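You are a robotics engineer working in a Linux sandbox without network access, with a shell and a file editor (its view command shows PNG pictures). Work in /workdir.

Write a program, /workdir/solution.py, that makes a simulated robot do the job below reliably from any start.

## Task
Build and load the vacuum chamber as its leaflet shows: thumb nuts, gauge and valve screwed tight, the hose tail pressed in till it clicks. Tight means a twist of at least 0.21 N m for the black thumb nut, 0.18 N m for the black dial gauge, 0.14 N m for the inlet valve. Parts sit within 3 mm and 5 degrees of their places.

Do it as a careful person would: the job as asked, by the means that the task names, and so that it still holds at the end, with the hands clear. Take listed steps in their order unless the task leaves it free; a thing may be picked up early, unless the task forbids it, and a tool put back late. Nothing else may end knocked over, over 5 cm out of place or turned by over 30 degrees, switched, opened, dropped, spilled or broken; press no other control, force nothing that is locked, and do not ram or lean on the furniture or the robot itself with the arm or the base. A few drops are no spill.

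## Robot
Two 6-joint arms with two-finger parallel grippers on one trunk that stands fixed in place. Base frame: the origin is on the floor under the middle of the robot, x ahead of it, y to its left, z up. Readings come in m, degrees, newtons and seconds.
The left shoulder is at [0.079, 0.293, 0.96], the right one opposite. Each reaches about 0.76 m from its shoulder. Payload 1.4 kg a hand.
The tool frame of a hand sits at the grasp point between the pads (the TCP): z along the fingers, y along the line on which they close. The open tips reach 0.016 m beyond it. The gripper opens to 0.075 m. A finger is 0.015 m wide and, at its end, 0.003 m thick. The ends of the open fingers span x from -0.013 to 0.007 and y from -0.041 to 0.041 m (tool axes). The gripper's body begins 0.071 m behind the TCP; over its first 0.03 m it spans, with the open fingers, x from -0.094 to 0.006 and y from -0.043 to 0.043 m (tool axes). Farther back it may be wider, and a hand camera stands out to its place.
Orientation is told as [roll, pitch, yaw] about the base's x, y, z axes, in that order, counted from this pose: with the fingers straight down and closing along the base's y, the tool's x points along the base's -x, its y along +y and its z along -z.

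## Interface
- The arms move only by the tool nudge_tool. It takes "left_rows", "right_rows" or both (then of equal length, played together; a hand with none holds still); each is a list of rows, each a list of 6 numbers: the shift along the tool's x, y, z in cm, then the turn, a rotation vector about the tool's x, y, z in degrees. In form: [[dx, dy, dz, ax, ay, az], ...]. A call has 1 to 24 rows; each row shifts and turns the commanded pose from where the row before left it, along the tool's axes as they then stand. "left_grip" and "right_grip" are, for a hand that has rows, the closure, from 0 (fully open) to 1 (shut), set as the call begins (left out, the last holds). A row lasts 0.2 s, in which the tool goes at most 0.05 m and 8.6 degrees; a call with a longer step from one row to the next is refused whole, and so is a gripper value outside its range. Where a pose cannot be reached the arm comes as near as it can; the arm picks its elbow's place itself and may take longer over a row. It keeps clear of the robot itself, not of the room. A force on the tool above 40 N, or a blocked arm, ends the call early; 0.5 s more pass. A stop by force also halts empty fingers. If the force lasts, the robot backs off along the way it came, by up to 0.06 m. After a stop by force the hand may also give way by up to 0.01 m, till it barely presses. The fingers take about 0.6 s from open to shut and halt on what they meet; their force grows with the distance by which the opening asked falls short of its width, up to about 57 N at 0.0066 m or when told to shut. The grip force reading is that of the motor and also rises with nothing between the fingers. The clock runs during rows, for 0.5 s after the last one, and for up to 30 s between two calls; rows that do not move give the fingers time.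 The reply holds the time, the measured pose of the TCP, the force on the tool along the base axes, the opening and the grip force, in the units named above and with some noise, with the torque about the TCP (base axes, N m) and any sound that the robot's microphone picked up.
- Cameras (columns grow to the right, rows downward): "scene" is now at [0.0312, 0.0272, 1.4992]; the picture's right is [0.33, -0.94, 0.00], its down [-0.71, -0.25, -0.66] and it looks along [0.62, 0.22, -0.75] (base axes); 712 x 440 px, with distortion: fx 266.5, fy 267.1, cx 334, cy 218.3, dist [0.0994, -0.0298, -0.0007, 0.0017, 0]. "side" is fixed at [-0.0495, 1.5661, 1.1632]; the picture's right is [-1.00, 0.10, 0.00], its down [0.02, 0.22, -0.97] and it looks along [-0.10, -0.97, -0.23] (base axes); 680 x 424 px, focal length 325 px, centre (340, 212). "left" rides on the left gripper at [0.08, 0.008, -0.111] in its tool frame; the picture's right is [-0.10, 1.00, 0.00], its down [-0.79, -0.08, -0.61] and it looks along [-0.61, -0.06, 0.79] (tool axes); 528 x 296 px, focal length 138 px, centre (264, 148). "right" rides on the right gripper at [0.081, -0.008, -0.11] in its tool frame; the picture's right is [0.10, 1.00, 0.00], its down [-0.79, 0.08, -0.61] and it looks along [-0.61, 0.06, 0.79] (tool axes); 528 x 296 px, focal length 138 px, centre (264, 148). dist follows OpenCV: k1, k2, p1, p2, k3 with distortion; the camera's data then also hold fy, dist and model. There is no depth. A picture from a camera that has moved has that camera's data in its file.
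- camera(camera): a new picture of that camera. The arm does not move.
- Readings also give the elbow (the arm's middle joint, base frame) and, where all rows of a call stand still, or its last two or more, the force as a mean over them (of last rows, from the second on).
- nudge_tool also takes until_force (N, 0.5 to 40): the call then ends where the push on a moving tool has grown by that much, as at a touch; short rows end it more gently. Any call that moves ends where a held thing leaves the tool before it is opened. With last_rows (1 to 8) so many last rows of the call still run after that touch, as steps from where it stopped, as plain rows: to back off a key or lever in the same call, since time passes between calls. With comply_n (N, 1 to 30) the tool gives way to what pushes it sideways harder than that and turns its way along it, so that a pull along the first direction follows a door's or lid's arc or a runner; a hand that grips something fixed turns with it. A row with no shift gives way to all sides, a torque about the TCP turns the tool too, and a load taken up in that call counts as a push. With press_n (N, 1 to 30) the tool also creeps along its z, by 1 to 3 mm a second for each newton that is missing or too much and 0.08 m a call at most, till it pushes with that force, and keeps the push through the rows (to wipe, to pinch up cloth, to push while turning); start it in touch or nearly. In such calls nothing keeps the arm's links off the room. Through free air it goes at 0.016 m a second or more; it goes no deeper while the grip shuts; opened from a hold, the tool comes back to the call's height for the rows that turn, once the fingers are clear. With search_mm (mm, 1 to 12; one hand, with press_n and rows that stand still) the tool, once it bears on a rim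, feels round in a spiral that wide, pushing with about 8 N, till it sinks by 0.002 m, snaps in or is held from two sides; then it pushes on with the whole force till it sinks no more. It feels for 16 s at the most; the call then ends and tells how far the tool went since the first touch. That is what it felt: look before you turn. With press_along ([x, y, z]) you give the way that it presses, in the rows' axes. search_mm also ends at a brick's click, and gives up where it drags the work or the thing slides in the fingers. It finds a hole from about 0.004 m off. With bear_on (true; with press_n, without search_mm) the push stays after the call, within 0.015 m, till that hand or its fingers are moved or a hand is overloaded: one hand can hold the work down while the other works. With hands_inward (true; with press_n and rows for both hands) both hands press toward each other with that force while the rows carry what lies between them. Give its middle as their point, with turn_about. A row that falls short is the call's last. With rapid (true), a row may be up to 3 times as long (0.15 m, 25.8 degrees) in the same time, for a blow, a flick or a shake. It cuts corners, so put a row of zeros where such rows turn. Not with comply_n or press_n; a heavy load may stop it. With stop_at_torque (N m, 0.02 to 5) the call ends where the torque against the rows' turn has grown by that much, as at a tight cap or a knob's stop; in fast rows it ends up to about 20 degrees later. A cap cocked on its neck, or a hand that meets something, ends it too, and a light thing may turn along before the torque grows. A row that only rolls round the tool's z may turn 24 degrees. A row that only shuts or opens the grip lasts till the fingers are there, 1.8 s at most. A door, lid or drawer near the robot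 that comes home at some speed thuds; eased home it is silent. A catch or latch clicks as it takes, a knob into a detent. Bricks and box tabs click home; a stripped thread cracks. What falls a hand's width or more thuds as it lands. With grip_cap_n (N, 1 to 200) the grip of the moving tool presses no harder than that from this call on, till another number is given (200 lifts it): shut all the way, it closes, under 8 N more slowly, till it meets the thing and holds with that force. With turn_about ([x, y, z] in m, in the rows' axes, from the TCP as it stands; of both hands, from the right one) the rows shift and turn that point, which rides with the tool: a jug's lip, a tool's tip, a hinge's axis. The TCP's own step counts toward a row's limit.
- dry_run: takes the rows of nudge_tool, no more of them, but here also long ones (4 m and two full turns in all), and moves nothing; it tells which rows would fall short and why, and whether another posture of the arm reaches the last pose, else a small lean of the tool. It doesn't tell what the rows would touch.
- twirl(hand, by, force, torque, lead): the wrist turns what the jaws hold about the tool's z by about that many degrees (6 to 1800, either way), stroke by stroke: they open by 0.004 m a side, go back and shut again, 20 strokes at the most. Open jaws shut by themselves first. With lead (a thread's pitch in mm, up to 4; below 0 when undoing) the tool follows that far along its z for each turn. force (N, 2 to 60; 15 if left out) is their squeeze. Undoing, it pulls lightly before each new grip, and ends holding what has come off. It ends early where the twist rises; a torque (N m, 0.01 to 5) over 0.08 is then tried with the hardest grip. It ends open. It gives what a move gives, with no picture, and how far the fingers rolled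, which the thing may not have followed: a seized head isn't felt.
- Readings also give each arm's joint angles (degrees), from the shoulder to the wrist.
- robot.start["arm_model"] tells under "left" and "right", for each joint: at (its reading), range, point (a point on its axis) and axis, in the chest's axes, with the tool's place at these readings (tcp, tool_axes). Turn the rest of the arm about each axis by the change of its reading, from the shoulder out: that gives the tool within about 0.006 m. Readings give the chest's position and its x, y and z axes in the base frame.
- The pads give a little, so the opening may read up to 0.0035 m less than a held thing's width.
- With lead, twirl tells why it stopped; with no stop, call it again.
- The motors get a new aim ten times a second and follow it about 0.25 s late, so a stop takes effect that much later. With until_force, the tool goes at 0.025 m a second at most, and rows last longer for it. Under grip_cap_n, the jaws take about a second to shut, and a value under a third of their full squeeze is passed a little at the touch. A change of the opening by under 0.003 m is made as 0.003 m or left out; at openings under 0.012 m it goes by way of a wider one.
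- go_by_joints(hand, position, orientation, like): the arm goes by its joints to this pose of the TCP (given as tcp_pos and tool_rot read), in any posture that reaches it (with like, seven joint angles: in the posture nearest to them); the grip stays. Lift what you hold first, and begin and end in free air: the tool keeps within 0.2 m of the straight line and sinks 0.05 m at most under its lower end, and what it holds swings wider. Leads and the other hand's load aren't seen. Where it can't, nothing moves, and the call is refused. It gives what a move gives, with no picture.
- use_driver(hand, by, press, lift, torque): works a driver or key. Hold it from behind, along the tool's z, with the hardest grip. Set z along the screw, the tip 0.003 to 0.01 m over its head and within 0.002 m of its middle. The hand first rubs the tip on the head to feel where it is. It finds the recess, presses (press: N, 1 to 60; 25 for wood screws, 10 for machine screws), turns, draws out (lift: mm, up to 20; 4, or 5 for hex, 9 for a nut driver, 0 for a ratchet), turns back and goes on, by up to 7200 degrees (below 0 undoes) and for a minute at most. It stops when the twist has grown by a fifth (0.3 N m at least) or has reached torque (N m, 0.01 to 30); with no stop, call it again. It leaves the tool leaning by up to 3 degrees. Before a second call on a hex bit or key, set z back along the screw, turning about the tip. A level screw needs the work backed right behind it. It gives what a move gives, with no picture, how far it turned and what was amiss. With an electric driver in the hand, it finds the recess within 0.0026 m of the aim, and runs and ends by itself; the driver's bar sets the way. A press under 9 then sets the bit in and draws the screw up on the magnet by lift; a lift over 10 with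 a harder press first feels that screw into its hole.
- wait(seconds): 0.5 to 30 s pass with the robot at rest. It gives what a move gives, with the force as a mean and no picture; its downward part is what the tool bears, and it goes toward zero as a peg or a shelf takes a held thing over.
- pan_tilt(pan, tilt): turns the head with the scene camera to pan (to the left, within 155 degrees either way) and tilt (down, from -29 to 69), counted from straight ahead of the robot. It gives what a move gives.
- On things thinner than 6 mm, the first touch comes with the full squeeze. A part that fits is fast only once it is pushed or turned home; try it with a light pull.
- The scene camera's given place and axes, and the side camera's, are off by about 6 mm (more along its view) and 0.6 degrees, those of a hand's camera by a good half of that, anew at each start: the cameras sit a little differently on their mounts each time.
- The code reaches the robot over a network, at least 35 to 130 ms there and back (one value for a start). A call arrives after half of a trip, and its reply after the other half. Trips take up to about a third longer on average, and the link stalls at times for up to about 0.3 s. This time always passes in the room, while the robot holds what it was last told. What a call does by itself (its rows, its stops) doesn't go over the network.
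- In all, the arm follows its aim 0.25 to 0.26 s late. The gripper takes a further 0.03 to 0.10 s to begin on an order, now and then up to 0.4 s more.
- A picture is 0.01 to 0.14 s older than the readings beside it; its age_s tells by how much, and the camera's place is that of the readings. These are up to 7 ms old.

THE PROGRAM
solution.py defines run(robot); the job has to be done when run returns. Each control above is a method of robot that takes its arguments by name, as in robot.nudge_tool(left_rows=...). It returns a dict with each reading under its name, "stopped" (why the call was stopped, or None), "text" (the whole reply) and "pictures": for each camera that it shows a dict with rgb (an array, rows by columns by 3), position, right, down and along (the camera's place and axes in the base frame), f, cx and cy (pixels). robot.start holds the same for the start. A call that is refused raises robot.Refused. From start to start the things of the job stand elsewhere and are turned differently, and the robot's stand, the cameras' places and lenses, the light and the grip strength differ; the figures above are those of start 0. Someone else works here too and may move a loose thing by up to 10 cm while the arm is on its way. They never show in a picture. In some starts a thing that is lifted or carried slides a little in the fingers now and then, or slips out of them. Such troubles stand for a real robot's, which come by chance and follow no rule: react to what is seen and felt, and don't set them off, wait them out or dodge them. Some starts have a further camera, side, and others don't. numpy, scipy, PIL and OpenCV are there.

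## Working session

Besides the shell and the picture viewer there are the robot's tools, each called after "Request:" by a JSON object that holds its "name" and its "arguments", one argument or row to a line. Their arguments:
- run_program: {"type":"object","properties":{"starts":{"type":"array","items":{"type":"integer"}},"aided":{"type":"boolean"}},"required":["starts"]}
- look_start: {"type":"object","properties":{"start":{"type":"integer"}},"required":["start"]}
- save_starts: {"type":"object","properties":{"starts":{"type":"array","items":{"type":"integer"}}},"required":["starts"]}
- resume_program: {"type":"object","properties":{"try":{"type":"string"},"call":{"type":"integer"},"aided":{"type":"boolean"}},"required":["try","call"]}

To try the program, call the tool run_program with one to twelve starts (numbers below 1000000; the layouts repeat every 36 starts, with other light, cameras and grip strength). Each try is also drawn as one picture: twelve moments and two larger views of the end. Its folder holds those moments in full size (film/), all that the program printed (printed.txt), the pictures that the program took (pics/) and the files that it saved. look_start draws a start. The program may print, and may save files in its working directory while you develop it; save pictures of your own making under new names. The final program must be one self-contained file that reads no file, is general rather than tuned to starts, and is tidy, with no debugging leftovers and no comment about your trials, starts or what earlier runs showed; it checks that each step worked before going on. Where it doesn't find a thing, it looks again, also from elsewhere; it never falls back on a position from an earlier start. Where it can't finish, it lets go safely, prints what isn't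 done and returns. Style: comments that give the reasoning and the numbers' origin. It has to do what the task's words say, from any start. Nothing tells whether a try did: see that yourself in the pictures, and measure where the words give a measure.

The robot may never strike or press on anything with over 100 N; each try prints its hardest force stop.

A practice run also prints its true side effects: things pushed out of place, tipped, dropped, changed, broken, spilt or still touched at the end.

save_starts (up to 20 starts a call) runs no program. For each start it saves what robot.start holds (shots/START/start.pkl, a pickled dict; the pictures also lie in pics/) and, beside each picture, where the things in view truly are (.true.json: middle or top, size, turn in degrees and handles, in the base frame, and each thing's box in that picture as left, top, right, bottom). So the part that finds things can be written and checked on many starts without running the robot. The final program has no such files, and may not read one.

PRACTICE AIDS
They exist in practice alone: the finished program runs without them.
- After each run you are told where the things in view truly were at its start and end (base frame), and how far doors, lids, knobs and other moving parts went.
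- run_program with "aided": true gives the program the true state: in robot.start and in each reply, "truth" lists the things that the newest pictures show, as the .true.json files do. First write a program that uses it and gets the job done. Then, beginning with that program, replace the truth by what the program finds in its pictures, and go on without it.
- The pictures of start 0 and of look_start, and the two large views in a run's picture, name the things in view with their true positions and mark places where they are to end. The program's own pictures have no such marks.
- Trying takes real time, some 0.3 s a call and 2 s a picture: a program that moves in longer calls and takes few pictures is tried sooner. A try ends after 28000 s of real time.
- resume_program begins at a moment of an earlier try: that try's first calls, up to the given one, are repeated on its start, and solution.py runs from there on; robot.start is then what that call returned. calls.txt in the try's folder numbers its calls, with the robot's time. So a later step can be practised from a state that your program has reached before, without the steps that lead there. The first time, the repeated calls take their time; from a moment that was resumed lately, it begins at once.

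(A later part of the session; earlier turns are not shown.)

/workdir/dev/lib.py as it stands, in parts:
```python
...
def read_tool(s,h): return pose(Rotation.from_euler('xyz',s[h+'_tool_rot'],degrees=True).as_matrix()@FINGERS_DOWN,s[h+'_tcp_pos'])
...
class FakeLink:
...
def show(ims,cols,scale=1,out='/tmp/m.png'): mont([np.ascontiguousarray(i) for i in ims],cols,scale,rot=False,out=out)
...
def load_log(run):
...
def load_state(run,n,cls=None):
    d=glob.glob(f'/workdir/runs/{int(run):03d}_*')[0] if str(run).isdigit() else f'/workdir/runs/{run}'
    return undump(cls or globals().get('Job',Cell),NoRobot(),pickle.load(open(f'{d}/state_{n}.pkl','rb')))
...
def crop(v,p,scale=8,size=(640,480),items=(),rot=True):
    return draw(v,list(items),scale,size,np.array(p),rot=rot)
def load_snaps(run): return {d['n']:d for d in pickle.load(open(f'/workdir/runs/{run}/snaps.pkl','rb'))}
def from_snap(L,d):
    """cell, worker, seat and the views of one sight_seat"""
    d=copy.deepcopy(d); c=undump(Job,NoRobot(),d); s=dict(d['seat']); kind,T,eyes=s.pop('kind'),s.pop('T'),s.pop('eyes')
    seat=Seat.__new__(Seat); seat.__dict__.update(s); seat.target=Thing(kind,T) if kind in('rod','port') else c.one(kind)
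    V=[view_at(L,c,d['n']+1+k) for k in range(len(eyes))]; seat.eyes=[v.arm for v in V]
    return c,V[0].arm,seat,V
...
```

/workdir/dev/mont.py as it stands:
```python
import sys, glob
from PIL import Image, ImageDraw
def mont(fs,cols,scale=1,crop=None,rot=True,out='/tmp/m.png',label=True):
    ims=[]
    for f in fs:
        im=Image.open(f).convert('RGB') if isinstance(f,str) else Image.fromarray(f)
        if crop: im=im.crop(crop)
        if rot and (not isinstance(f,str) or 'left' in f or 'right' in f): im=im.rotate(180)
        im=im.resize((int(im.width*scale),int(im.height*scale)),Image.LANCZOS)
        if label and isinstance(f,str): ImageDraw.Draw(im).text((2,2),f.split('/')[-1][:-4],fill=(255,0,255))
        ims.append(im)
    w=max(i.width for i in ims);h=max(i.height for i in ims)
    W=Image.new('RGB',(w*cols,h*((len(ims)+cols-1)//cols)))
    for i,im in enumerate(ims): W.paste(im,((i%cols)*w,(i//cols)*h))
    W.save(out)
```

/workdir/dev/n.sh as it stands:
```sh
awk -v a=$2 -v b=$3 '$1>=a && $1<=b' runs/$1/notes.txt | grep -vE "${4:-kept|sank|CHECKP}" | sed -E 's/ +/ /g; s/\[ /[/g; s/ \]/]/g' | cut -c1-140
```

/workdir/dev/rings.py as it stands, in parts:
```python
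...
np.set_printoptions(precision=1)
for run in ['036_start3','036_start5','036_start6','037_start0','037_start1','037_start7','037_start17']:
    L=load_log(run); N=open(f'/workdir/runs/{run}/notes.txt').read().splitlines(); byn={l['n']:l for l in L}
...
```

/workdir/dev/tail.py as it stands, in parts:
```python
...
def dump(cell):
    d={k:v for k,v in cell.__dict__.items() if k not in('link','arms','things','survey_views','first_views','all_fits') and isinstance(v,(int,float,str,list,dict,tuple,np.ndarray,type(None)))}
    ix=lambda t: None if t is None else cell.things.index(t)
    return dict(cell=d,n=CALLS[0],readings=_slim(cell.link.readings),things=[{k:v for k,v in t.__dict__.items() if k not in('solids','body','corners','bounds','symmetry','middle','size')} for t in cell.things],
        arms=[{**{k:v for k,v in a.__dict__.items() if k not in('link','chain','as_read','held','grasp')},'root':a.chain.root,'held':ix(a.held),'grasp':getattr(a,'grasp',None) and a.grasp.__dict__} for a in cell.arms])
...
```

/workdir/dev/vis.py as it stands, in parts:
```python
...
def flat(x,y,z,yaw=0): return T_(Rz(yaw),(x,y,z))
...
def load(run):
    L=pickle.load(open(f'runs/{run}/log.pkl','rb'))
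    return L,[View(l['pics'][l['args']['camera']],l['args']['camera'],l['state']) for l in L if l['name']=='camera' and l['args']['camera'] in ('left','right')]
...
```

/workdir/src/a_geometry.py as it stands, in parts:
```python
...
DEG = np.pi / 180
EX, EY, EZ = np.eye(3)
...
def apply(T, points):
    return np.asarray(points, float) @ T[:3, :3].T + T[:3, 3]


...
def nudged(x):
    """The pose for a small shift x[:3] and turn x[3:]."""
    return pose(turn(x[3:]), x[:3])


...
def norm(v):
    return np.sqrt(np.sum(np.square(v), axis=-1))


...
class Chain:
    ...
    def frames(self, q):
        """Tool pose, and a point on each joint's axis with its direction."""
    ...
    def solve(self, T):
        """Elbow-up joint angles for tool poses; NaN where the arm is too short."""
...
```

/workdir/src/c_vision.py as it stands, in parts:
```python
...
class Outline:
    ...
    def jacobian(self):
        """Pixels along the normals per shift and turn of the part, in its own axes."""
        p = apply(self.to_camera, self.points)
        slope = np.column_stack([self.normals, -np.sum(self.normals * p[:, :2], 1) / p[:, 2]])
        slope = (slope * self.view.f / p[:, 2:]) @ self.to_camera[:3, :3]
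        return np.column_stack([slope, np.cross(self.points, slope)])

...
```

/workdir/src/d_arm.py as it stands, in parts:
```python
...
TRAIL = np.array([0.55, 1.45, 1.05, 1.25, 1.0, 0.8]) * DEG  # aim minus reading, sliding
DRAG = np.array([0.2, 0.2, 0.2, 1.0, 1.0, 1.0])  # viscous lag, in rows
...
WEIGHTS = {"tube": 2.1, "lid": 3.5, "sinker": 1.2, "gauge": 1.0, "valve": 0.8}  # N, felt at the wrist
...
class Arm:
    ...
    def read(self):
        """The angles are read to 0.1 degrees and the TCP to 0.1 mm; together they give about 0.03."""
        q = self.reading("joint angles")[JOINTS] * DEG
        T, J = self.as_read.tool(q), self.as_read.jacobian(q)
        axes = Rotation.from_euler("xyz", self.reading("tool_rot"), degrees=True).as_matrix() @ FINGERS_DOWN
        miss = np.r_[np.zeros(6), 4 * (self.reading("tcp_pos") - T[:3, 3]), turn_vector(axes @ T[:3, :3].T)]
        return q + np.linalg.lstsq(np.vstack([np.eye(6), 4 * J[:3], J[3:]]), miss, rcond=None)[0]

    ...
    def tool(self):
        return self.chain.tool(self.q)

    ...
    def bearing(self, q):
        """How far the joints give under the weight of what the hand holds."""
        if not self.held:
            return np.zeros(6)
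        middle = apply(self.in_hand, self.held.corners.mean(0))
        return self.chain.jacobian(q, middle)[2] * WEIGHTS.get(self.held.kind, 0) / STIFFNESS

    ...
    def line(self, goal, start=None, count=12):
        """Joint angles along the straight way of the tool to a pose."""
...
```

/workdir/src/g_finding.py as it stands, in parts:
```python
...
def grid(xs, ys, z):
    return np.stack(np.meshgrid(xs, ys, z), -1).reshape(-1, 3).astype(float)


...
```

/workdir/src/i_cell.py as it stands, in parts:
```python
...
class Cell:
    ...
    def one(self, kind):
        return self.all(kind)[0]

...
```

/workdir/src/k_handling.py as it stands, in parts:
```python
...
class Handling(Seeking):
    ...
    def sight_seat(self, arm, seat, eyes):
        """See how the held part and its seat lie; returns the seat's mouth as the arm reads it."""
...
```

```bash
cd /workdir && bash dev/n.sh 038_start14 548 632 "kept|CHECKP|held" | head -70; rm -f /tmp/m.png; python - <<'E'
exec(open('/workdir/dev/lib.py').read())
run='038_start14'; L=load_log(run); S=load_snaps(run)
ims=[]
for n in [k for k in S if 600<k<605][:1]+[k for k in S if 1005<k<1016][-1:]:
    c,arm,seat,V=from_snap(L,S[n]); print(n,arm.read()/DEG, arm.friction.T/DEG)
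    it=iter(V); c.look=lambda a=None: next(it)
    c.sight_seat(arm,seat,seat.eyes); T=arm.corrections['base']@arm.part; b=c.one('base')
    for v in V: ims.append(crop(v,T[:3,3]-.02*EZ,4,(900,600),[(arm.held.solids,T),(b.solids,b.T)]))
show(ims,2)
E
```

```text
 548 watch 3.11 False [-21.54 237.49 62.11]
 551 anchor right [0.84 0.01 3.11] [0.38 0.44 -0.19] 0.84 0.16
 554 anchor right [1.91 -0.67 2.72] [0.41 0.1 -0.05] 0.78 0.12
 554 anchor left [-4.18 -1.75 -0.59] [-0.16 1.45 -0.99] 0.91 0.11
 554 miss [-2.73 -1.45] 0.73 askew 0.25 above 8.37
 558 sank -11.31 0.18 [-0.93 1.51]
 559 sank -8.06 0.24 [-0.78 1.51]
 560 sank -5.94 0.74 [-0.78 1.51]
 561 sank -8.81 -0.23 [-0.78 1.51]
 563 anchor right [3.19 -1.53 2.07] [0.38 0.15 -0.42] 0.82 0.14
 563 anchor left [-2.57 -1.7 -2.31] [-0.08 0.68 -1.21] 0.88 0.10
 563 miss [-6.29 -9.37] -1.20 askew 1.40 above 7.60
 566 sank -6.31 0.48 [-1. 1.52]
 567 sank -7.16 -0.16 [-0.62 1.52]
 568 sank -1.76 0.12 [-0.62 1.52]
 570 anchor right [2.72 -1.68 3.12] [0.39 0.31 -0.11] 0.75 0.12
 570 anchor left [-2.96 -1.8 -2.51] [-0.05 0.86 -1.17] 0.79 0.10
 570 miss [-2.73 -2.64] 0.89 askew 0.68 above 2.19
 571 sank 2.81 -0.20 [-0.62 1.52]
 572 sank 2.90 -0.37 [-0.62 1.52]
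 578 sank -10.49 -0.34 [-0.62 1.52]
 579 sank -6.49 -0.23 [-0.88 1.52]
 581 anchor right [2.75 -1.48 3.17] [0.48 0.32 -0.11] 0.73 0.12
 581 anchor left [-1.96 -0.99 -1.45] [-0.07 0.46 -1.39] 0.84 0.10
 581 miss [-2.92 -4.22] -0.02 askew 0.79 above 2.04
 582 sank 2.96 -0.15 [-0.88 1.52]
 589 sank -77.15 1.47 [-0.88 1.52]
 590 sank -12.19 0.38 [-0.48 1.52]
 591 sank -6.57 0.85 [-0.48 1.52]
 592 sank -7.27 0.98 [-0.48 1.52]
 594 anchor right [5.02 2.34 5.47] [0.02 0.21 -0.3] 0.69 0.14
 594 anchor left [-2.19 -1.51 -2.23] [-0.05 0.55 -1.21] 0.86 0.10
 594 miss [-10.05 -11.04] 0.12 askew 1.39 above 6.73
 600 anchor right [3.23 -1.18 3.46] [0.48 0.24 -0.08] 0.67 0.13
 600 anchor left [-3.01 -1.63 -2.95] [-0.09 0.88 -1.25] 0.85 0.10
 600 miss [-1.85 -4.1] 0.20 askew 0.81 above 5.57
 604 anchor right [3.94 -1.94 1.59] [0.03 0.05 0.08] 0.67 0.12
 604 anchor left [-2.48 -2.19 -3.54] [-0.08 0.58 -1.22] 0.84 0.10
 604 miss [0.21 0.07] 0.04 askew 1.83 above 5.59
 607 under -2.98 at [-0.21 -0.07 -0.05] [8.06 9.15]
 608 sank 4.50 0.51 [-0.96 1.52]
 609 sank 4.02 -0.47 [-0.96 1.52]
 610 sank 3.96 -0.64 [-0.96 1.52]
 612 anchor right [6.25 -1.55 1.84] [0.36 -0.63 -0.41] 0.36 0.13
 612 anchor left [-0.56 -1.23 -2.47] [0.01 0.19 -0.03] 0.79 0.11
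 612 miss [-13.42 -8.24] -0.35 askew 0.13 above 21.61
 616 anchor right [0.47 -1.08 3.95] [-0.23 -0.16 0.] 0.64 0.11
 616 anchor left [-0.55 0.09 -3.64] [-0.24 0.27 -0.05] 0.83 0.09
 616 miss [-0.09 -1.07] 0.08 askew 1.05 above 2.07
 617 sank 2.93 -0.34 [-1. 1.52]
 618 sank 2.68 -0.29 [-1. 1.52]
 619 sank 2.90 -0.60 [-1. 1.52]
 628 under -0.32 at [0.1 -0.04 -0.15] [5.78 7.51]
 629 sank 4.50 -0.23 [-1. 1.52]
 631 anchor right [2.55 -0.87 3.33] [-0.12 -0.54 -0.21] 0.74 0.14
 631 anchor left [-0.32 -1.2 -2.38] [0.01 0.13 0.06] 0.76 0.10
 631 miss [-7.87 -9.32] -0.14 askew 1.09 above 10.90
602 [ 51.8   57.18  33.57  59.77 117.3   43.32] [[ 0.11 -0.96  1.    0.09  0.26  0.33]
 [ 0.81  1.52  0.82  0.99  1.03  0.84]]
    anchor right [ 3.94 -1.94  1.59] [0.03 0.05 0.08] 0.67 0.12
    anchor left [-2.48 -2.19 -3.54] [-0.08  0.58 -1.22] 0.84 0.10
    held [-0.11  0.08 -0.08] [-0.03  0.13  0.1 ] 0.64 0.62 0.86 26.40
1008 [ 55.16  46.19  50.6   59.2  111.62  50.  ] [[ 0.18 -0.68 -0.    1.    0.05  0.15]
 [ 0.8   1.6   0.74  0.93  1.02  0.85]]
    anchor right [ 1.65 -0.2   2.77] [ 0.46  0.27 -0.33] 0.71 0.50
    anchor left [-0.41  0.34  0.42] [-0.1   0.61 -0.15] 0.82 0.12
    held [ 0.53  0.18 -0.34] [-0.04 -0.2  -0.23] 0.59 0.57 0.77 26.60
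```

View /tmp/m.png

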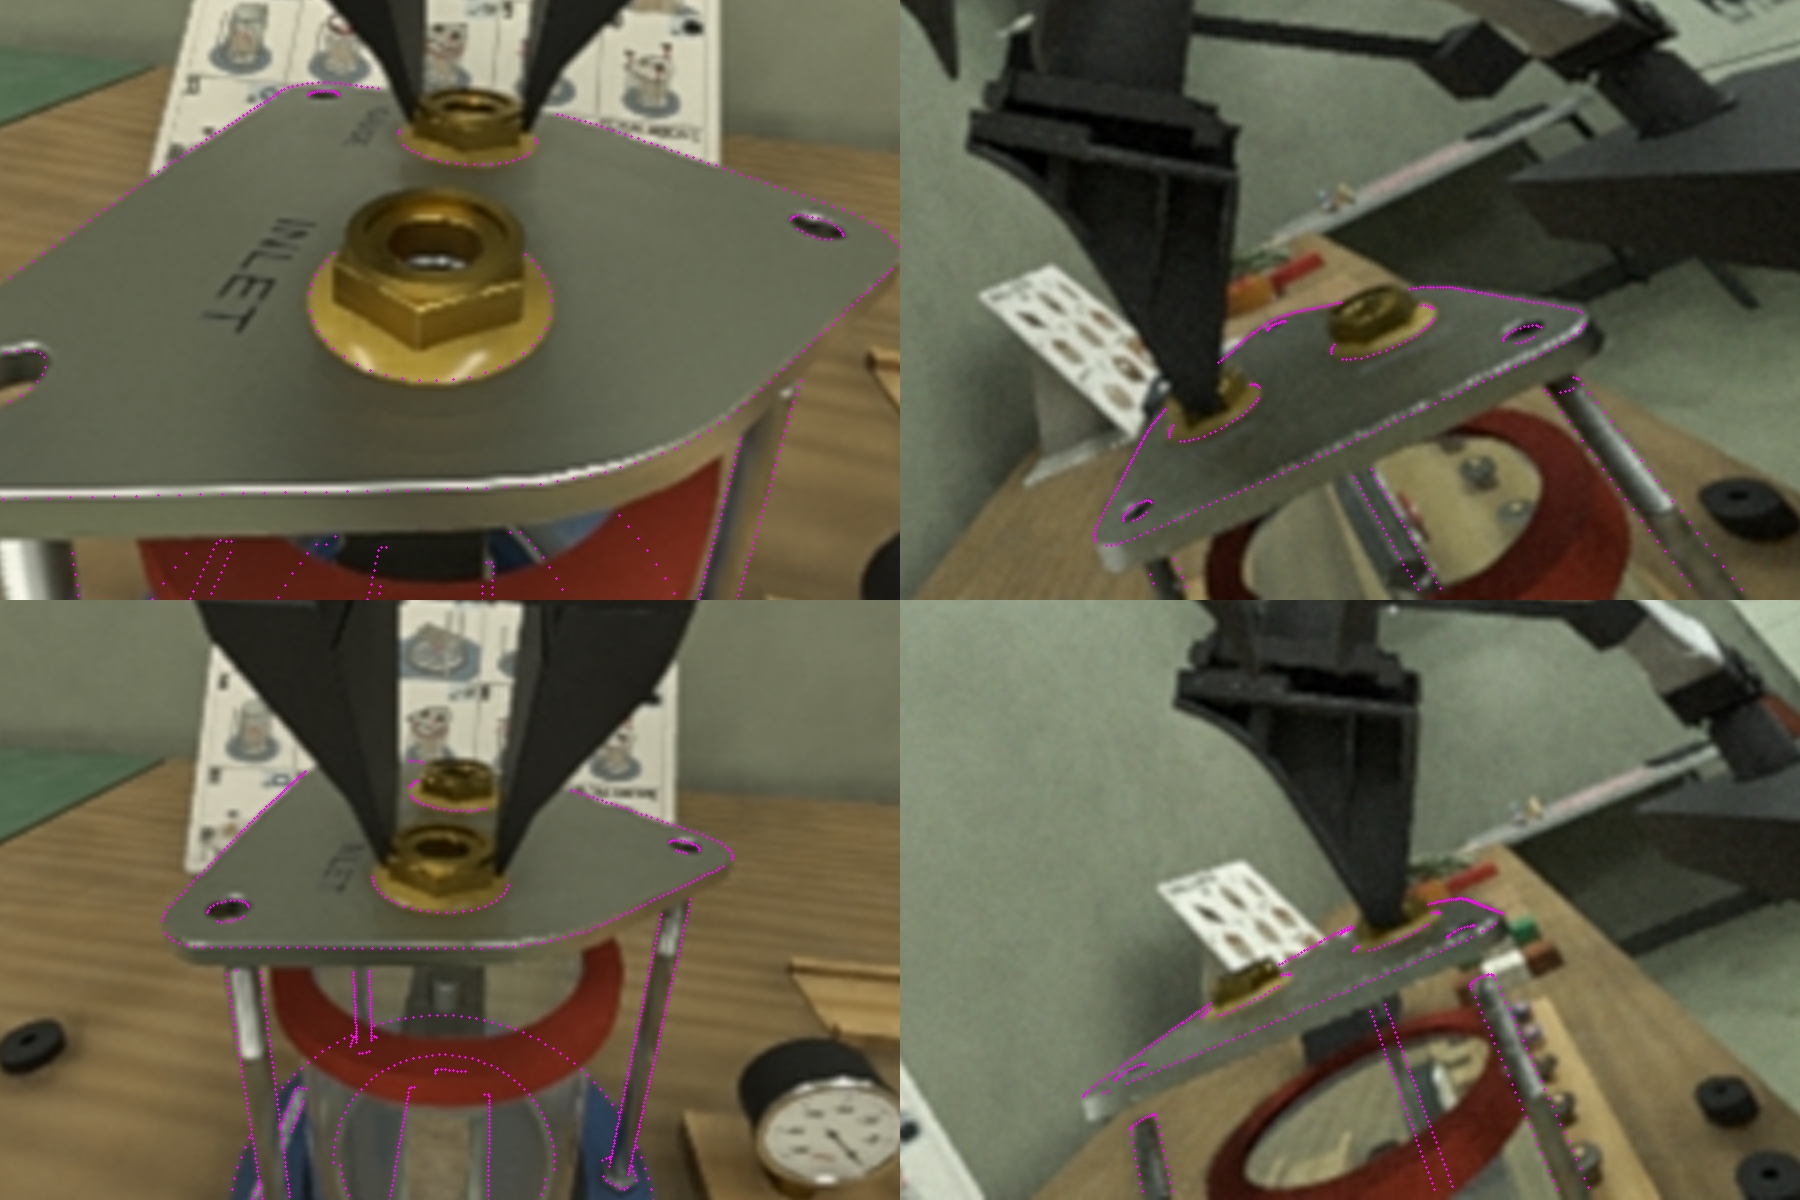

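```bash
cd /workdir && cat dev/tail.py | head -70; cat > dev/jl.py <<'E'
"""python dev/jl.py RUN a b side: joint readings and aims per call"""
exec(open('/workdir/dev/lib.py').read())
np.set_printoptions(precision=2)
run,a,b,side=sys.argv[1],int(sys.argv[2]),int(sys.argv[3]),sys.argv[4]; L=load_log(run)
ns=sorted(int(f.split('_')[-1][:-4]) for f in glob.glob(f'/workdir/runs/{run}/state_*.pkl')); n0=max(n for n in ns if n<=a)
c=load_state(run,n0); arm={x.side:x for x in c.arms}[side]; T=arm.chain.tool(arm.aim); last=arm.read()
for l in L:
    if not n0<l['n']<=b or l['name']!='nudge_tool' or side+'_rows' not in l['args']: continue
    A=[]
    for r in np.array(l['args'][side+'_rows']): T=T@nudged(np.r_[r[:3]/100,r[3:]*DEG]); A.append(arm.chain.solve(T))
    c.link.readings.update(l['state']); q=arm.read()
    if l['n']>=a: print(l['n'],len(A),'first',(A[0]-last)/DEG if len(A)==2 else '','moved',(q-last)/DEG,'end aim-q',(A[-1]-q-arm.bearing(q))/DEG)
    last=q
print('bearing',arm.bearing(q)/DEG,'Jz',arm.chain.jacobian(q)[2])
E
python dev/jl.py 038_start14 552 600 right | sed -E 's/ +/ /g'
```

```text
import pickle, time, traceback, base64, zlib, io
np.set_printoptions(precision=2,suppress=True,linewidth=200)
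LOG=[]; NOTES=[]; STATE=None; CALLS=[0]; T0=time.time()
def _slim(r):
    r={k:v for k,v in r.items() if k not in('arm_model',) and not (k=='text' and len(LOG)==0)}
    if r.get('pictures'): r['pictures']={c:{k:v for k,v in p.items() if k!='rgb'} for c,p in r['pictures'].items()}
    return r
def _call(self,name,**arguments):
    if not LOG: LOG.append(dict(name='start',n=CALLS[0],args={},reply=_slim(self.robot.start)))
    try: reply=getattr(self.robot,name)(**arguments)
    except self.robot.Refused as refusal:
        CALLS[0]+=1; note('REFUSED',name,str(refusal)[:200]); raise Failed(f"{name} was refused: {refusal}") from None
    CALLS[0]+=1; LOG.append(dict(name=name,n=CALLS[0],args=arguments,reply=_slim(reply),wall=time.time()-T0))
    extra=[l for l in reply.get('text','').split('\n') if l and not l.startswith(('clock','left_','right_','chest','head','left joints','right joints'))]
    if extra and name!='camera': note('   ~',' | '.join(extra)[:400])
    self.readings.update(reply); self.sounds+=str(reply.get('heard') or ''); return reply
Link.call=_call
def note(*a):
    NOTES.append(f'{CALLS[0]:4d} '+' '.join(f'{x:.2f}' if isinstance(x,float) else str(x) for x in a))
    with open('notes.txt','a') as f: f.write(NOTES[-1]+'\n')
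def save_log(): pickle.dump(LOG,open('log.pkl','wb')); pickle.dump(SNAPS,open('snaps.pkl','wb'))
def guarded(f):
    def run(robot):
        try: f(robot)
        except Exception: note(traceback.format_exc()); print(traceback.format_exc()[-700:])
        finally: note('wall',time.time()-T0,'cpu',time.process_time()); save_log()
    return run
ARM_DEFAULTS={"grasp":None,"corrections":{},"astray":False}
def dump(cell):
    d={k:v for k,v in cell.__dict__.items() if k not in('link','arms','things','survey_views','first_views','all_fits') and isinstance(v,(int,float,str,list,dict,tuple,np.ndarray,type(None)))}
    ix=lambda t: None if t is None else cell.things.index(t)
    return dict(cell=d,n=CALLS[0],readings=_slim(cell.link.readings),things=[{k:v for k,v in t.__dict__.items() if k not in('solids','body','corners','bounds','symmetry','middle','size')} for t in cell.things],
        arms=[{**{k:v for k,v in a.__dict__.items() if k not in('link','chain','as_read','held','grasp')},'root':a.chain.root,'held':ix(a.held),'grasp':getattr(a,'grasp',None) and a.grasp.__dict__} for a in cell.arms])
def checkpoint(cell,label=''):
    pickle.dump(dump(cell),open(f'state_{CALLS[0]}.pkl','wb')); note('CHECKPOINT',label,'wall',round(time.time()-T0),'clock',cell.link.readings.get('clock'))
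SNAPS=[]
def snapshot(cell,seat,eyes):
    d=copy.deepcopy({k:v for k,v in dump(cell).items() if k!='readings'}); d['readings']={}
    d['seat']={**{k:copy.deepcopy(v) for k,v in seat.__dict__.items() if k not in('target','eyes')},'kind':seat.target.kind,'T':seat.target.T.copy(),'eyes':[a.side for a in eyes]}; SNAPS.append(d)
def undump(cls,robot,d):
    cell=cls.__new__(cls); cell.__dict__.update(d['cell']); cell.link=Link(robot); cell.link.readings={**d['readings'],**cell.link.readings}; CALLS[0]=d['n']; cell.things=[]; cell.arms=[]; cell.random=np.random.default_rng(0)
    for t in d['things']: cell.things.append(Thing(t['kind'],t['T'])); cell.things[-1].__dict__.update(t)
    for a in d['arms']:
        a=dict(a); arm=Arm.__new__(Arm); arm.link=cell.link; arm.chain=Chain(a['side']); arm.as_read=Chain(a['side']); arm.chain.root=a.pop('root'); arm.__dict__.update(copy.deepcopy(ARM_DEFAULTS)); arm.__dict__.update(a)
        arm.held=None if a['held'] is None else cell.things[a['held']]
        if a['grasp']: arm.grasp=Grip.__new__(Grip); arm.grasp.__dict__.update(a['grasp'])
        cell.arms.append(arm)
    return cell
def restore(cls,robot):
    return undump(cls,robot,pickle.loads(zlib.decompress(base64.b64decode(STATE)))) if STATE else None
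def fmt(T): return f'{np.round(T[:3,3]*1000,1)} yaw {yaw_of(T)/DEG:.1f} tilt {tilt_of(T)/DEG:.1f}'
555 2 first [ 0.11 -2.29 -0.11 1.6 -2. -2.04] moved [-0.14 -0.11 -0.63 1.27 -0.49 -0.52] end aim-q [ 0.25 -0.83 1.35 -0.69 0.13 0.07]
556 2 first [ 0.11 -2.28 -0.11 -3.78 -1.94 0.16] moved [-0. 0.07 -0.2 -0.27 -0.49 -0.01] end aim-q [ 0.11 -1. 0.93 0.24 0.14 0.03]
557 2 first [ 0.11 -2.29 -0.11 0.54 0.62 0.17] moved [-0.03 -0.14 -0.74 0.67 -0.02 0.05] end aim-q [ 0.13 -0.79 1.47 -0.31 0.12 -0.01]
558 8 first moved [ 0.02 1.05 -1.17 -0. 0.02 -0.03] end aim-q [ 0.09 -0.74 1.9 0.24 0.12 0.04]
559 7 first moved [-0. 0.71 -0.8 0.01 -0.01 0.02] end aim-q [ 0.11 -0.54 1.54 0.21 0.15 -0.01]
560 7 first moved [-0.05 0.12 -0.69 -0.09 -0.01 -0. ] end aim-q [ 0.15 -0.04 1.43 0.35 0.14 0.01]
561 8 first moved [ 0. 1.66 -1.6 0.32 0. -0.01] end aim-q [ 0.1 -1.01 2.33 -0.11 0.13 0.03]
564 8 first moved [ 0.06 -2.81 5.09 -1.01 1.32 0.61] end aim-q [ 0.37 -1.32 0.58 0.41 0.41 0.44]
565 2 first [ 0.11 -2.36 -0.17 0.39 -1.76 3. ] moved [-0.02 0.01 -1. 1. -0.43 0.7 ] end aim-q [ 0.13 -1.01 1.66 -0.47 0.24 0.11]
566 7 first moved [-0.04 0.21 -0.49 -0.07 -0. -0.03] end aim-q [ 0.15 -0.51 1.15 0.45 0.28 0.34]
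567 7 first moved [-0. 1.01 -0.71 -0.03 -0.03 -0.01] end aim-q [ 0.11 -0.77 1.38 0.37 0.32 0.32]
568 6 first moved [0.02 0.29 0.18 0.1 0.03 0.01] end aim-q [ 0.09 -0.5 0.47 0.18 0.25 0.32]
571 6 first moved [-0.01 -0.1 0.2 -0.1 -0. -0. ] end aim-q [ 0.11 -0.82 0.45 0.35 0.28 0.34]
572 6 first moved [ 0.01 -0.02 -0.33 -0.03 0.04 0.01] end aim-q [ 0.1 -0.98 0.98 0.31 0.24 0.32]
573 2 first [ 0.11 -1.98 -0.17 1.33 -1.77 -2.42] moved [ 0.02 -0.08 -0.67 0.73 -0.48 -0.5 ] end aim-q [ 0.08 -0.54 1.33 0.04 0.32 0.33]
574 2 first [ 0.11 -1.98 -0.17 0.98 0.78 -1.77] moved [ 0.02 0.02 -0.6 0.98 -0.01 -0.27] end aim-q [ 0.09 -0.64 1.25 -0.24 0.37 0.2 ]
575 2 first [ 0.11 -1.97 -0.16 -0.31 2.87 0.45] moved [-0.01 -0.13 -0.88 0.37 0.22 0.06] end aim-q [ 0.12 -0.48 1.54 0.08 0.19 0.11]
576 2 first [ 0.11 -1.98 -0.17 -0.08 0.79 0.46] moved [-0.04 0.03 -0.23 0.32 -0.01 -0.07] end aim-q [ 0.14 -0.65 0.88 0.32 0.17 0.2 ]
577 2 first [ 0.11 -1.97 -0.17 -0.32 -1.28 0.45] moved [-0.01 0.08 -0.2 0.22 -0.26 -0.01] end aim-q [ 0.12 -0.69 0.86 0.28 0.33 0.22]
578 8 first moved [ 0.02 1.48 -1.8 0.13 0.02 -0. ] end aim-q [ 0.09 -0.94 2.47 0.26 0.26 0.3 ]
579 7 first moved [-0. 1. -0. 0.08 0.01 0.01] end aim-q [ 0.11 -1.11 0.66 0.17 0.26 0.33]
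582 6 first moved [ 0.01 -0.17 -1.18 0.4 0.01 0.04] end aim-q [ 0.1 -1.03 1.84 -0.07 0.27 0.28]
583 2 first [ 0.11 -2.26 -0.16 1.25 0.78 0.46] moved [-0.01 -0.21 -1.22 0.69 0. -0.05] end aim-q [ 0.12 -0.68 1.88 0.15 0.39 0.3 ]
584 2 first [ 0.11 -2.26 -0.17 1.44 0.78 0.47] moved [-0.03 -0.01 -2.11 1.47 -0.01 -0.08] end aim-q [ 0.13 -0.88 2.77 -0.64 0.37 0.39]
585 2 first [ 0.11 -2.26 -0.17 1. 0.77 0.48] moved [ 0. -0.04 -0.69 0.55 0.01 -0.05] end aim-q [ 0.11 -0.85 1.34 0.24 0.29 0.46]
586 2 first [ 0.11 -2.26 -0.17 1.35 0.77 0.49] moved [ 0. 0.05 -3.48 1.49 0.09 -0.1 ] end aim-q [ 0.1 -0.93 4.14 -0.55 0.21 0.52]
587 2 first [ 0.11 -2.27 -0.18 0.8 0.77 2.37] moved [-0.04 0.78 -6.42 2.69 0.03 0.05] end aim-q [ 0.14 -1.65 7.09 -1.66 0.21 0.46]
588 2 first [ 0.11 -2.28 -0.18 0.48 -1.22 0.58] moved [ 0.01 0.33 -3.07 2.02 -0.08 0.3 ] end aim-q [ 0.1 -1.22 3.72 -1.17 0.18 0.25]
589 21 first moved [ 0.05 6.72 0.51 -0.89 -0.06 0.07] end aim-q [0.05 0.59 0.16 1.33 0.35 0.21]
590 8 first moved [-0.01 0.98 -0.62 -0.32 0.01 -0.08] end aim-q [ 0.12 -0.09 1.29 0.72 0.27 0.38]
591 7 first moved [ 0. 0.05 -0.23 0.08 0.02 0.09] end aim-q [0.11 0.37 0.9 0.29 0.26 0.21]
592 8 first moved [ 0.01 0.26 0.06 -0.15 -0.03 0.1 ] end aim-q [0.1 0.5 0.61 0.53 0.32 0.2 ]
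595 8 first moved [ 0.03 -8.15 15.97 -6.41 0.46 0.03] end aim-q [ 0.32 -1.79 1.56 -0.18 0.24 0.32]
596 2 first [ 0.11 -2.33 0.19 -0.67 -2.25 0.44] moved [-0.04 -0.09 0.18 -0.14 -0.7 0.01] end aim-q [ 0.14 -0.88 0.82 0.47 0.5 0.3 ]
597 2 first [ 0.11 -2.33 0.18 -0.33 0.75 0.45] moved [-0. -0.09 -0.18 0.02 -0.03 -0.04] end aim-q [ 0.11 -0.87 1.18 0.35 0.2 0.36]
598 2 first [ 0.11 -2.33 0.18 0.13 0.75 0.46] moved [-0.02 0.11 0.41 0.12 0.01 0. ] end aim-q [ 0.13 -1.08 0.58 0.28 0.17 0.37]
bearing [ 0. -1.37 -0.81 -1.57 0.49 0.12] Jz [ 0. -0.56 -0.34 -0.09 0.04 0. ]
```

```bash
cd /workdir && cat src/a_geometry.py | sed -n 95,184p; cat > dev/drift.py <<'E'
"""fits a Cartesian offset between the tracked and the true aim, per stretch of calls"""
exec(open('/workdir/dev/lib.py').read())
np.set_printoptions(precision=2)
def samples(run,side):
    L=load_log(run); link=FakeLink({**L[0]['reply']}); arm=Arm.__new__(Arm); arm.link,arm.side,arm.as_read=link,side,Chain(side); ch=arm.as_read
    T=None; out=[]; last=arm.read()
    for l in L[1:]:
        link.readings.update(l['state'])
        if l['name']=='go_by_joints' and l['args']['hand']==side:
            T=read_tool({'h_tool_rot':l['args']['orientation'],'h_tcp_pos':l['args']['position']},'h'); last=arm.read(); out.append((l['n'],None))
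        if l['name']!='nudge_tool' or side+'_rows' not in l['args'] or T is None: continue
        A=[]
        for r in np.array(l['args'][side+'_rows']): T=T@nudged(np.r_[r[:3]/100,r[3:]*DEG]); A.append(T)
        q=arm.read()
        if l['reply'].get('stopped'): T=None; continue
        if 7<len(A)<24 and l['args'][side+'_grip']<.99:
            A=ch.solve(np.array(A)); way=np.sign(A[-2]-A[-1]); ok=((A[-4]-A[-7])*way>.3*DEG)&((q-last)*way>DEG)&(np.abs(A[-2]-A[-1])>.3*DEG)
            if np.abs(A[-2]-A[-3]).max()<1e-4: out.append((l['n'],(q,A[-2]-q,way,ok,np.linalg.inv(ch.jacobian(q)),T)))
        last=q
    return out
if __name__=='__main__':
  for run in sys.argv[1:]:
    for side in('left','right'):
        S=samples(run,side); print(run,side,'realigned at',[n for n,s in S if s is None]); S=[(n,s) for n,s in S if s]
        for part in np.array_split(np.arange(len(S)),max(len(S)//18,1)):
            X,y=[],[]
            for k in part:
                q,d,way,ok,Ji,T=S[k][1]; G=np.eye(6); G[:3,3:]=np.cross(np.eye(3),T[:3,3]-[.45,.1,.85]).T
                X.append((Ji@G)[ok]); y.append((d-TRAIL*way)[ok])
            X,y=np.vstack(X),np.hstack(y); x=np.linalg.lstsq(X,y,rcond=None)[0]
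            print('  ',S[part[0]][0],S[part[-1]][0],x[:3]*1000,x[3:]/DEG,'rms',round(y.std()/DEG,2),round((y-X@x).std()/DEG,2))
E
python dev/drift.py 038_start14 038_start12 036_start5
```

```text
def unit(v):
    return v / (norm(v)[..., None] + 1e-12)


def hand_axes(heading, lean=0.0, roll=0.0):
    """Fingers down, rolled about themselves, then leaned out toward `heading`."""
    return turn(heading * EZ) @ turn(-lean * EY) @ turn(roll * EZ) @ FINGERS_DOWN


# ---------------------------------------------------------------------------
# Kinematics. The lengths are those of robot.start["arm_model"], turned to the
# posture with the upper arm upright, the forearm level and the fingers down.
# ---------------------------------------------------------------------------

JOINTS = [0, 1, 3, 4, 5, 6]  # the third of the seven angles read is a dummy
SQUARE = np.array([0, 0, 90, 90, 90, 0]) * DEG
LOWEST = np.array([-148, -88, 2, -88, 2, -118]) * DEG
HIGHEST = np.array([173, 118, 175, 88, 178, 118]) * DEG
SHOULDER = np.array([0.020, 0, 0])
UPPER_ARM = np.array([0, 0, 0.264])
FOREARM = np.array([0.245, 0, 0.060])
WRIST_DROP = np.array([0, 0, -0.074])
WRIST_TO_TCP = np.array([0.044, 0, 0.1663])  # tool axes


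def about(axis, angle):
    """Stack of rotations about base axis 0, 1 or 2."""
    R = np.zeros(np.shape(angle) + (3, 3))
    i, j = (axis + 1) % 3, (axis + 2) % 3
    R[..., axis, axis] = 1
    R[..., i, i] = R[..., j, j] = np.cos(angle)
    R[..., j, i] = np.sin(angle)
    R[..., i, j] = -R[..., j, i]
    return R


class Chain:
    def __init__(self, side):
        self.sign = 1 if side == "left" else -1
        self.root = np.array([0.06, 0.3 * self.sign, 0.96])

    def frames(self, q):
        """Tool pose, and a point on each joint's axis with its direction."""
        d, s = np.moveaxis(np.asarray(q) - SQUARE, -1, 0), self.sign
        r1 = about(2, -s * d[0])
        r2, r3, r4 = (r1 @ about(1, d[1:k].sum(0)) for k in (2, 3, 4))
        r5 = r4 @ about(0, s * d[4])
        tool = r5 @ about(2, s * d[5]) @ FINGERS_DOWN
        shoulder = self.root + r1 @ SHOULDER
        elbow = shoulder + r2 @ UPPER_ARM
        knuckle = elbow + r3 @ FOREARM
        wrist = knuckle + r4 @ WRIST_DROP
        T = np.zeros(d.shape[1:] + (4, 4))
        T[..., :3, :3], T[..., :3, 3], T[..., 3, 3] = tool, wrist + tool @ WRIST_TO_TCP, 1
        points = np.stack([self.root + 0 * wrist, shoulder, elbow, knuckle, wrist, wrist], -2)
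        axes = np.stack([-s * r1[..., 2], r1[..., 1], r1[..., 1], r1[..., 1],
                         s * r4[..., 0], s * r5[..., 2]], -2)
        return T, points, axes

    def tool(self, q):
        return self.frames(q)[0]

    def jacobian(self, q, point=(0, 0, 0)):
        """Shift of a point (tool axes) and turn of the tool, per joint angle."""
        T, points, axes = self.frames(q)
        return np.vstack([np.cross(axes, apply(T, point) - points).T, axes.T])

    def solve(self, T):
        """Elbow-up joint angles for tool poses; NaN where the arm is too short."""
        s = self.sign
        wrist = T[..., :3, 3] - T[..., :3, :3] @ WRIST_TO_TCP - self.root
        heading = np.arctan2(wrist[..., 1], wrist[..., 0])
        M = about(2, -heading) @ T[..., :3, :3] @ FINGERS_DOWN
        pitch = np.arctan2(M[..., 0, 2], M[..., 2, 2])
        out = norm(wrist[..., :2]) - SHOULDER[0] - WRIST_DROP[2] * np.sin(pitch)
        up = wrist[..., 2] - WRIST_DROP[2] * np.cos(pitch)
        a, b, c = UPPER_ARM[2], norm(FOREARM), np.hypot(out, up)
        with np.errstate(invalid="ignore"):
            q2 = np.arctan2(out, up) - np.arccos((a * a + c * c - b * b) / (2 * a * c))
            q3 = np.arccos((c * c - a * a - b * b) / (2 * a * b)) - np.arctan2(FOREARM[0], FOREARM[2])
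        return SQUARE + np.stack([-s * heading, q2, q3, pitch - q2 - q3,
                                  -s * np.arcsin(np.clip(M[..., 1, 2], -1, 1)),
                                  s * np.arctan2(M[..., 1, 0], M[..., 1, 1])], -1)

    def wrist_load(self, q):
        """Torque of the hand's weight (about 1.1 kg) on the three wrist joints."""
        T, points, axes = self.frames(q)
        middle = T[..., :3, 3] + T[..., :3, :3] @ np.array([-0.028, 0, -0.125])
        torque = np.sum(axes * np.cross(middle[..., None, :] - points, -11 * EZ), -1)
        return torque * np.array([0, 0, 0, 1, 1, 1])
038_start14 left realigned at [1]
   2 148 [ 1.53 -0.36  1.37] [ 0.06 -0.3  -0.  ] rms 0.31 0.29
   153 342 [ 0.93 -2.01  0.6 ] [ 0.08 -0.02 -0.16] rms 0.63 0.4
   411 1184 [ 1.7  -1.59 -1.83] [ 0.25  0.18 -0.22] rms 0.71 0.27
038_start14 right realigned at [3]
   4 285 [0.81 0.15 1.81] [ 0.08 -0.19  0.06] rms 0.35 0.31
   303 1153 [-0.   -1.33  0.58] [-0.33 -0.44 -0.05] rms 0.8 0.55
038_start12 left realigned at [1]
   2 265 [ 0.71 -0.23  0.03] [ 0.02 -0.07  0.02] rms 0.27 0.26
   448 532 [-0.06 -0.27 -1.49] [-0.15 -0.07 -0.08] rms 0.48 0.34
   535 997 [1.14 0.04 0.01] [-0.36 -0.26  0.15] rms 0.53 0.29
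038_start12 right realigned at [3]
   4 992 [-1.69 -0.73 -0.11] [-0.1   0.13 -0.01] rms 0.45 0.33
036_start5 left realigned at [1, 88]
   2 150 [ 1.   -0.83  1.95] [-0.06 -0.18 -0.04] rms 0.31 0.26
   173 1310 [ 3.09 -1.85  3.14] [-0.65 -0.17  0.1 ] rms 0.77 0.31
   1312 1711 [2.37 0.15 1.31] [ 0.01  0.16 -0.15] rms 0.62 0.23
036_start5 right realigned at [3]
   4 918 [2.31 1.08 4.41] [ 0.11 -0.55  0.08] rms 0.4 0.3
   921 1238 [2.28 0.88 4.79] [ 0.13 -0.37 -0.05] rms 0.57 0.31
   1240 1375 [0.56 2.79 3.75] [ 0.23 -0.27 -0.28] rms 0.47 0.3
   1377 1465 [0.21 3.48 5.76] [ 0.33 -0.44 -0.34] rms 0.71 0.4
   1467 1708 [-0.42  3.04  4.6 ] [ 0.24 -0.33 -0.35] rms 0.56 0.21
```

```bash
cd /workdir && cat > /tmp/d2.py <<'E'
src=open('/workdir/dev/drift.py').read().split("if __name__")[0].replace("for r in np.array(l['args'][side+'_rows'])","for r in F(np.array(l['args'][side+'_rows']))")
exec(src)
import functools; load_log=functools.lru_cache(load_log)
def dead(a,b): return lambda R: np.hstack([R[:,:3]*(norm(R[:,:3])>a)[:,None],R[:,3:]*(norm(R[:,3:])>b)[:,None]])
H={'none':lambda R:R,'r2':lambda R:R.round(2),'r1':lambda R:R.round(1),'r21':lambda R:np.hstack([R[:,:3].round(2),R[:,3:].round(1)]),'r3':lambda R:R.round(3),'d1':dead(.005,.03),'d2':dead(.01,.06),'d3':dead(0,.1),'d4':dead(.02,0)}
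for k,F in H.items():
    o=[]
    for run in ['038_start14','036_start5']:
        for side in('left','right'):
            S=[s for n,s in samples(run,side) if s and n>300]; o.append(np.hstack([(d-TRAIL*way)[ok] for q,d,way,ok,*_ in S]).std()/DEG)
    print(k,np.array(o))
L=load_log('036_start5')
print([ (l['n'],l['reply']['text'][:300],l['state']['clock']) for l in L if l['name']=='go_by_joints'][-1], [l['state']['clock'] for l in L if l['n']==87])
import collections,re
C=collections.Counter(re.sub(r'[\d.]+','#',x.split('~')[1])[:110] for f in glob.glob('/workdir/runs/03[678]*/notes.txt') for x in open(f) if ' ~ ' in x); print(C.most_common(12))
E
python /tmp/d2.py
```

```text
none [0.7  0.8  0.69 0.6 ]
r2 [0.3  0.65 0.24 0.45]
r1 [ 3.07  6.23  2.38 15.71]
r21 [2.41 4.13 2.23 8.34]
r3 [0.73 0.77 0.71 0.6 ]
d1 [0.61 0.79 0.43 1.25]
d2 [1.56 0.92 0.45 2.46]
d3 [3.44 1.36 2.48 3.59]
d4 [0.7  0.8  0.71 0.6 ]
(88, 'clock: 211.5\nleft_tcp_pos: [0.3889, 0.4269, 0.7926]\nleft_tool_rot: [1.3, -30.0, -0.3]\nleft_contact_force: [0.2, 0.3, -0.7]\nleft_moment: [0.0, -0.01, 0.01]\nleft_opening: 0.0\nleft_finger_force: 0.0\nleft_joint angles: [-23.5, 18.6, 0.0, 132.8, 0.3, 79.5, -20.9]\nleft_elbow: [0.1559, 0.3421, 1.21]\nright_', 211.5) [210.8]
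[(' stopped in row # (left hand): the held thing left the tool; the commanded pose is now the measured one\n', 4), (' heard: snap\n', 2), (' heard: thud\n', 2), (" right hand out of reach, approached as far as the arm can: row # (row #: the arm would meet the robot's body;", 2), (' heard: thud | stopped in row # (left hand): the held thing left the tool; the commanded pose is now the measu', 1), (' stopped in row # (right hand): the held thing left the tool; the commanded pose is now the measured one\n', 1)]
```

```bash
cd /workdir && cat > /tmp/d3.py <<'E'
src=open('/workdir/dev/drift.py').read().split("if __name__")[0].replace("for r in np.array(l['args'][side+'_rows'])","for r in F(np.array(l['args'][side+'_rows']))")
exec(src)
import functools; load_log=functools.lru_cache(load_log)
H={'none':lambda R:R,'r2':lambda R:R.round(2),'r2x':lambda R:np.hstack([R[:,:3].round(2),R[:,3:]]),'rx2':lambda R:np.hstack([R[:,:3],R[:,3:].round(2)])}
for k,F in H.items():
    o=[]
    for run in ['038_start14','036_start5','036_start6','038_start12','038_start2','037_start7']:
        for side in('left','right'):
            S=[s for n,s in samples(run,side) if s and n>300]; o.append(1.48*np.median(np.abs(np.hstack([(d-TRAIL*way)[ok] for q,d,way,ok,*_ in S])))/DEG)
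    print(k,np.array(o))
F=H['r2']
for run in ['038_start14','036_start5','036_start6','038_start12','038_start2','037_start7']:
    for side in('left','right'):
        S=[s for n,s in samples(run,side) if s]; d,way,ok=(np.array([s[k] for s in S]) for k in (1,2,3))
        up,dn=(np.array([np.median(d[ok[:,j]&(way[:,j]==w),j]) for j in range(6)])/DEG for w in(1,-1))
        sd=np.array([1.48*np.median(np.abs((d[:,j]/DEG-np.where(way[:,j]>0,up[j],dn[j]))[ok[:,j]])) for j in range(6)])
        print(run,side[0],'mid',(up+dn)/2,'half',(up-dn)/2,'sd',sd)
E
python /tmp/d3.py
```

```text
none [0.69 0.53 0.64 0.57 0.51 0.5  0.49 0.3  0.63 0.41 0.53 0.6 ]
r2 [0.26 0.39 0.19 0.26 0.38 0.28 0.25 0.26 0.34 0.26 0.23 0.22]
r2x [0.52 0.46 0.38 0.36 0.55 0.38 0.34 0.92 0.42 0.38 0.36 0.5 ]
rx2 [0.43 0.51 0.29 0.46 0.36 0.45 0.31 0.95 0.37 0.41 0.36 0.31]
038_start14 l mid [ 0.02 -0.12 -0.19 -0.06  0.04  0.06] half [0.58 1.68 0.88 1.24 0.92 0.96] sd [0.14 0.3  0.32 0.21 0.08 0.17]
038_start14 r mid [-0.04  0.03 -0.47  0.12 -0.05 -0.06] half [0.69 1.49 1.03 1.09 1.08 0.92] sd [0.15 0.45 0.27 0.32 0.11 0.12]
036_start5 l mid [-0.01 -0.11 -0.19 -0.03  0.05  0.02] half [0.63 1.45 1.   1.3  1.16 0.77] sd [0.06 0.33 0.25 0.18 0.09 0.11]
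036_start5 r mid [-0.02 -0.08 -0.49 -0.01  0.01  0.  ] half [0.61 1.77 1.05 1.11 0.93 0.79] sd [0.08 0.36 0.31 0.29 0.09 0.1 ]
036_start6 l mid [ 0.   -0.12 -0.08 -0.09  0.02  0.  ] half [0.51 1.5  0.96 1.01 1.2  0.62] sd [0.19 0.42 0.42 0.24 0.15 0.17]
036_start6 r mid [-0.   -0.06 -0.19 -0.1   0.08 -0.04] half [0.49 1.52 0.84 1.26 0.93 0.87] sd [0.1  0.3  0.41 0.27 0.19 0.2 ]
038_start12 l mid [ 0.   -0.12 -0.2  -0.09  0.03  0.02] half [0.57 1.75 0.98 1.34 0.96 0.64] sd [0.07 0.37 0.23 0.23 0.09 0.1 ]
038_start12 r mid [-0.02 -0.12 -0.23 -0.01 -0.02 -0.01] half [0.6  1.74 1.07 1.3  0.88 0.9 ] sd [0.04 0.28 0.23 0.27 0.09 0.14]
038_start2 l mid [ 0.02  0.01 -0.21 -0.06 -0.04  0.04] half [0.5  1.69 1.16 0.97 1.26 0.67] sd [0.06 0.27 0.24 0.14 0.06 0.07]
038_start2 r mid [-0.   -0.26 -0.2  -0.11  0.02 -0.04] half [0.61 1.81 1.06 1.06 1.08 0.7 ] sd [0.08 0.33 0.26 0.26 0.08 0.07]
037_start7 l mid [-0.04 -0.05 -0.17 -0.08  0.05  0.01] half [0.54 1.72 1.07 1.28 0.99 0.84] sd [0.09 0.46 0.37 0.29 0.09 0.14]
037_start7 r mid [ 0.03 -0.09 -0.23 -0.01 -0.01  0.04] half [0.56 1.58 1.06 1.29 1.12 0.81] sd [0.09 0.28 0.25 0.24 0.09 0.13]
```

```bash
cd /workdir && cat > dev/fr.py <<'E'
"""collects friction samples with the true aims -> /tmp/fr.pkl"""
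exec(open('/workdir/dev/lib.py').read())
import re
out=[]
for d in sorted(sum((glob.glob(f'/workdir/runs/{g}') for g in sys.argv[1:]),[])):
    run=d.split('/')[-1]; L=load_log(run); notes=open(d+'/notes.txt').read()
    ev={int(m[1]):m[2] for m in re.finditer(r'(?m)^ *(\d+) (?:PLAN|ASIDE) ([a-z ]+) (?:left|right)',notes)}; ev.update({int(m[1]):'x' for m in re.finditer(r'(?m)^ *(\d+) (?:DRAG|CRANK)',notes)})
    for side in('left','right'):
        link=FakeLink({**L[0]['reply']}); arm=Arm.__new__(Arm); arm.link,arm.side,arm.as_read=link,side,Chain(side); ch=arm.as_read; T=None; last=arm.read(); kind=None
        for l in L[1:]:
            link.readings.update(l['state']); kind=ev.get(l['n']-1,kind)
            if l['name']=='go_by_joints' and l['args']['hand']==side: T=read_tool({'h_tool_rot':l['args']['orientation'],'h_tcp_pos':l['args']['position']},'h'); last=arm.read()
            if l['name']!='nudge_tool' or side+'_rows' not in l['args'] or T is None: continue
            A=[T]
            for r in np.array(l['args'][side+'_rows']).round(2): T=T@nudged(np.r_[r[:3]/100,r[3:]*DEG]); A.append(T)
            q=arm.read()
            if l['reply'].get('stopped') or 'out of reach' in l['reply']['text']: T=None; continue
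            out.append(dict(run=run,side=side,n=l['n'],A=ch.solve(np.array(A)),q0=last,q=q,held=kind if l['args'][side+'_grip']>.99 else None,F=l['state'][side+'_contact_force'],M=l['state'][side+'_moment'])); last=q
pickle.dump(out,open('/tmp/fr.pkl','wb')); print(len(out))
E
python dev/fr.py '03[678]*'; cat > /tmp/f2.py <<'E'
exec(open('/workdir/dev/lib.py').read())
np.set_printoptions(precision=2)
S=[]
for s in pickle.load(open('/tmp/fr.pkl','rb')):
    A,q=s['A'],s['q']
    if 7<len(A)<25 and np.abs(A[-2]-A[-3]).max()<1e-3 and s['held']!='x':
        s['way']=way=np.sign(A[-2]-A[-1]); s['ok']=((A[-4]-A[-7])*way>.3*DEG)&((q-s['q0'])*way>DEG)&(np.abs(A[-2]-A[-1])>.3*DEG); s['d']=(A[-2]-q)/DEG
        T,P,X=Chain(s['side']).frames(q); hand=apply(T,[-.028,0,-.125]); tq=lambda p,w:np.sum(X*np.cross(p-P,-w*EZ),-1)
        s['tau']=tq(hand,11)+tq(P[3],8)*[0,1,1,0,0,0]+tq(P[2],12)*[0,1,0,0,0,0]; s['v']=np.abs(A[-4]-A[-6])/DEG/2; S.append(s)
pickle.dump(S,open('/tmp/fr2.pkl','wb'))
import matplotlib; matplotlib.use('Agg'); import matplotlib.pyplot as plt
f,ax=plt.subplots(2,3,figsize=(15,9))
for j in range(6):
    E=[s for s in S if s['ok'][j] and not WEIGHTS.get(s['held'])]
    ax.flat[j].scatter([s['tau'][j if j else 1] for s in E],[s['d'][j] for s in E],c=[s['v'][j] for s in E],s=4,vmax=3); ax.flat[j].set_ylim(-3,3); ax.flat[j].grid()
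plt.tight_layout(); plt.savefig('/tmp/m.png',dpi=90)
E
rm -f /tmp/m.png; python /tmp/f2.py
```

```text
13955Traceback (most recent call last):
  File "/tmp/f2.py", line 11, in <module>
    import matplotlib; matplotlib.use('Agg'); import matplotlib.pyplot as plt
    ^^^^^^^^^^^^^^^^^
ModuleNotFoundError: No module named 'matplotlib'
```

View /tmp/m.png

```text
The path /tmp/m.png does not exist. Please provide a valid path.
```

```bash
cd /workdir && cat >> dev/lib.py <<'E'
def scatter(x,y,c=None,ylim=None,size=(500,400),title=''):
    x,y=np.array(x,float),np.array(y,float); w,h=size; im=np.full((h,w,3),255,np.uint8); x0,x1=np.percentile(x,[0,100]); y0,y1=ylim or (y.min(),y.max())
    U=lambda a:int(30+(a-x0)/(x1-x0)*(w-40)); V=lambda b:int(h-20-(b-y0)/(y1-y0)*(h-30))
    for a in np.linspace(x0,x1,7): cv2.line(im,(U(a),0),(U(a),h-20),(220,)*3); cv2.putText(im,f'{a:.1f}',(U(a)-12,h-6),0,.35,(0,0,0))
    for b in np.linspace(y0,y1,7): cv2.line(im,(30,V(b)),(w,V(b)),(220,)*3); cv2.putText(im,f'{b:.1f}',(0,V(b)+4),0,.35,(0,0,0))
    for k,(a,b) in enumerate(zip(x,y)): t=0 if c is None else float(np.clip(c[k],0,1)); cv2.circle(im,(U(a),V(b)),1,(int(255*t),0,int(255*(1-t))),-1)
    cv2.putText(im,title,(40,20),0,.5,(0,0,0)); return im
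E
cat > /tmp/f3.py <<'E'
exec(open('/workdir/dev/lib.py').read())
S=pickle.load(open('/tmp/fr2.pkl','rb')); ims=[]
for j in range(6):
    E=[s for s in S if s['ok'][j] and not WEIGHTS.get(s['held'])]
    ims.append(scatter([s['tau'][j if j else 1] for s in E],[s['d'][j] for s in E],[s['v'][j]/3 for s in E],(-3,3),title=f'J{j+1}'))
show(ims,3)
E
rm -f /tmp/m.png; python /tmp/f3.py
```

```text
(no output)
```

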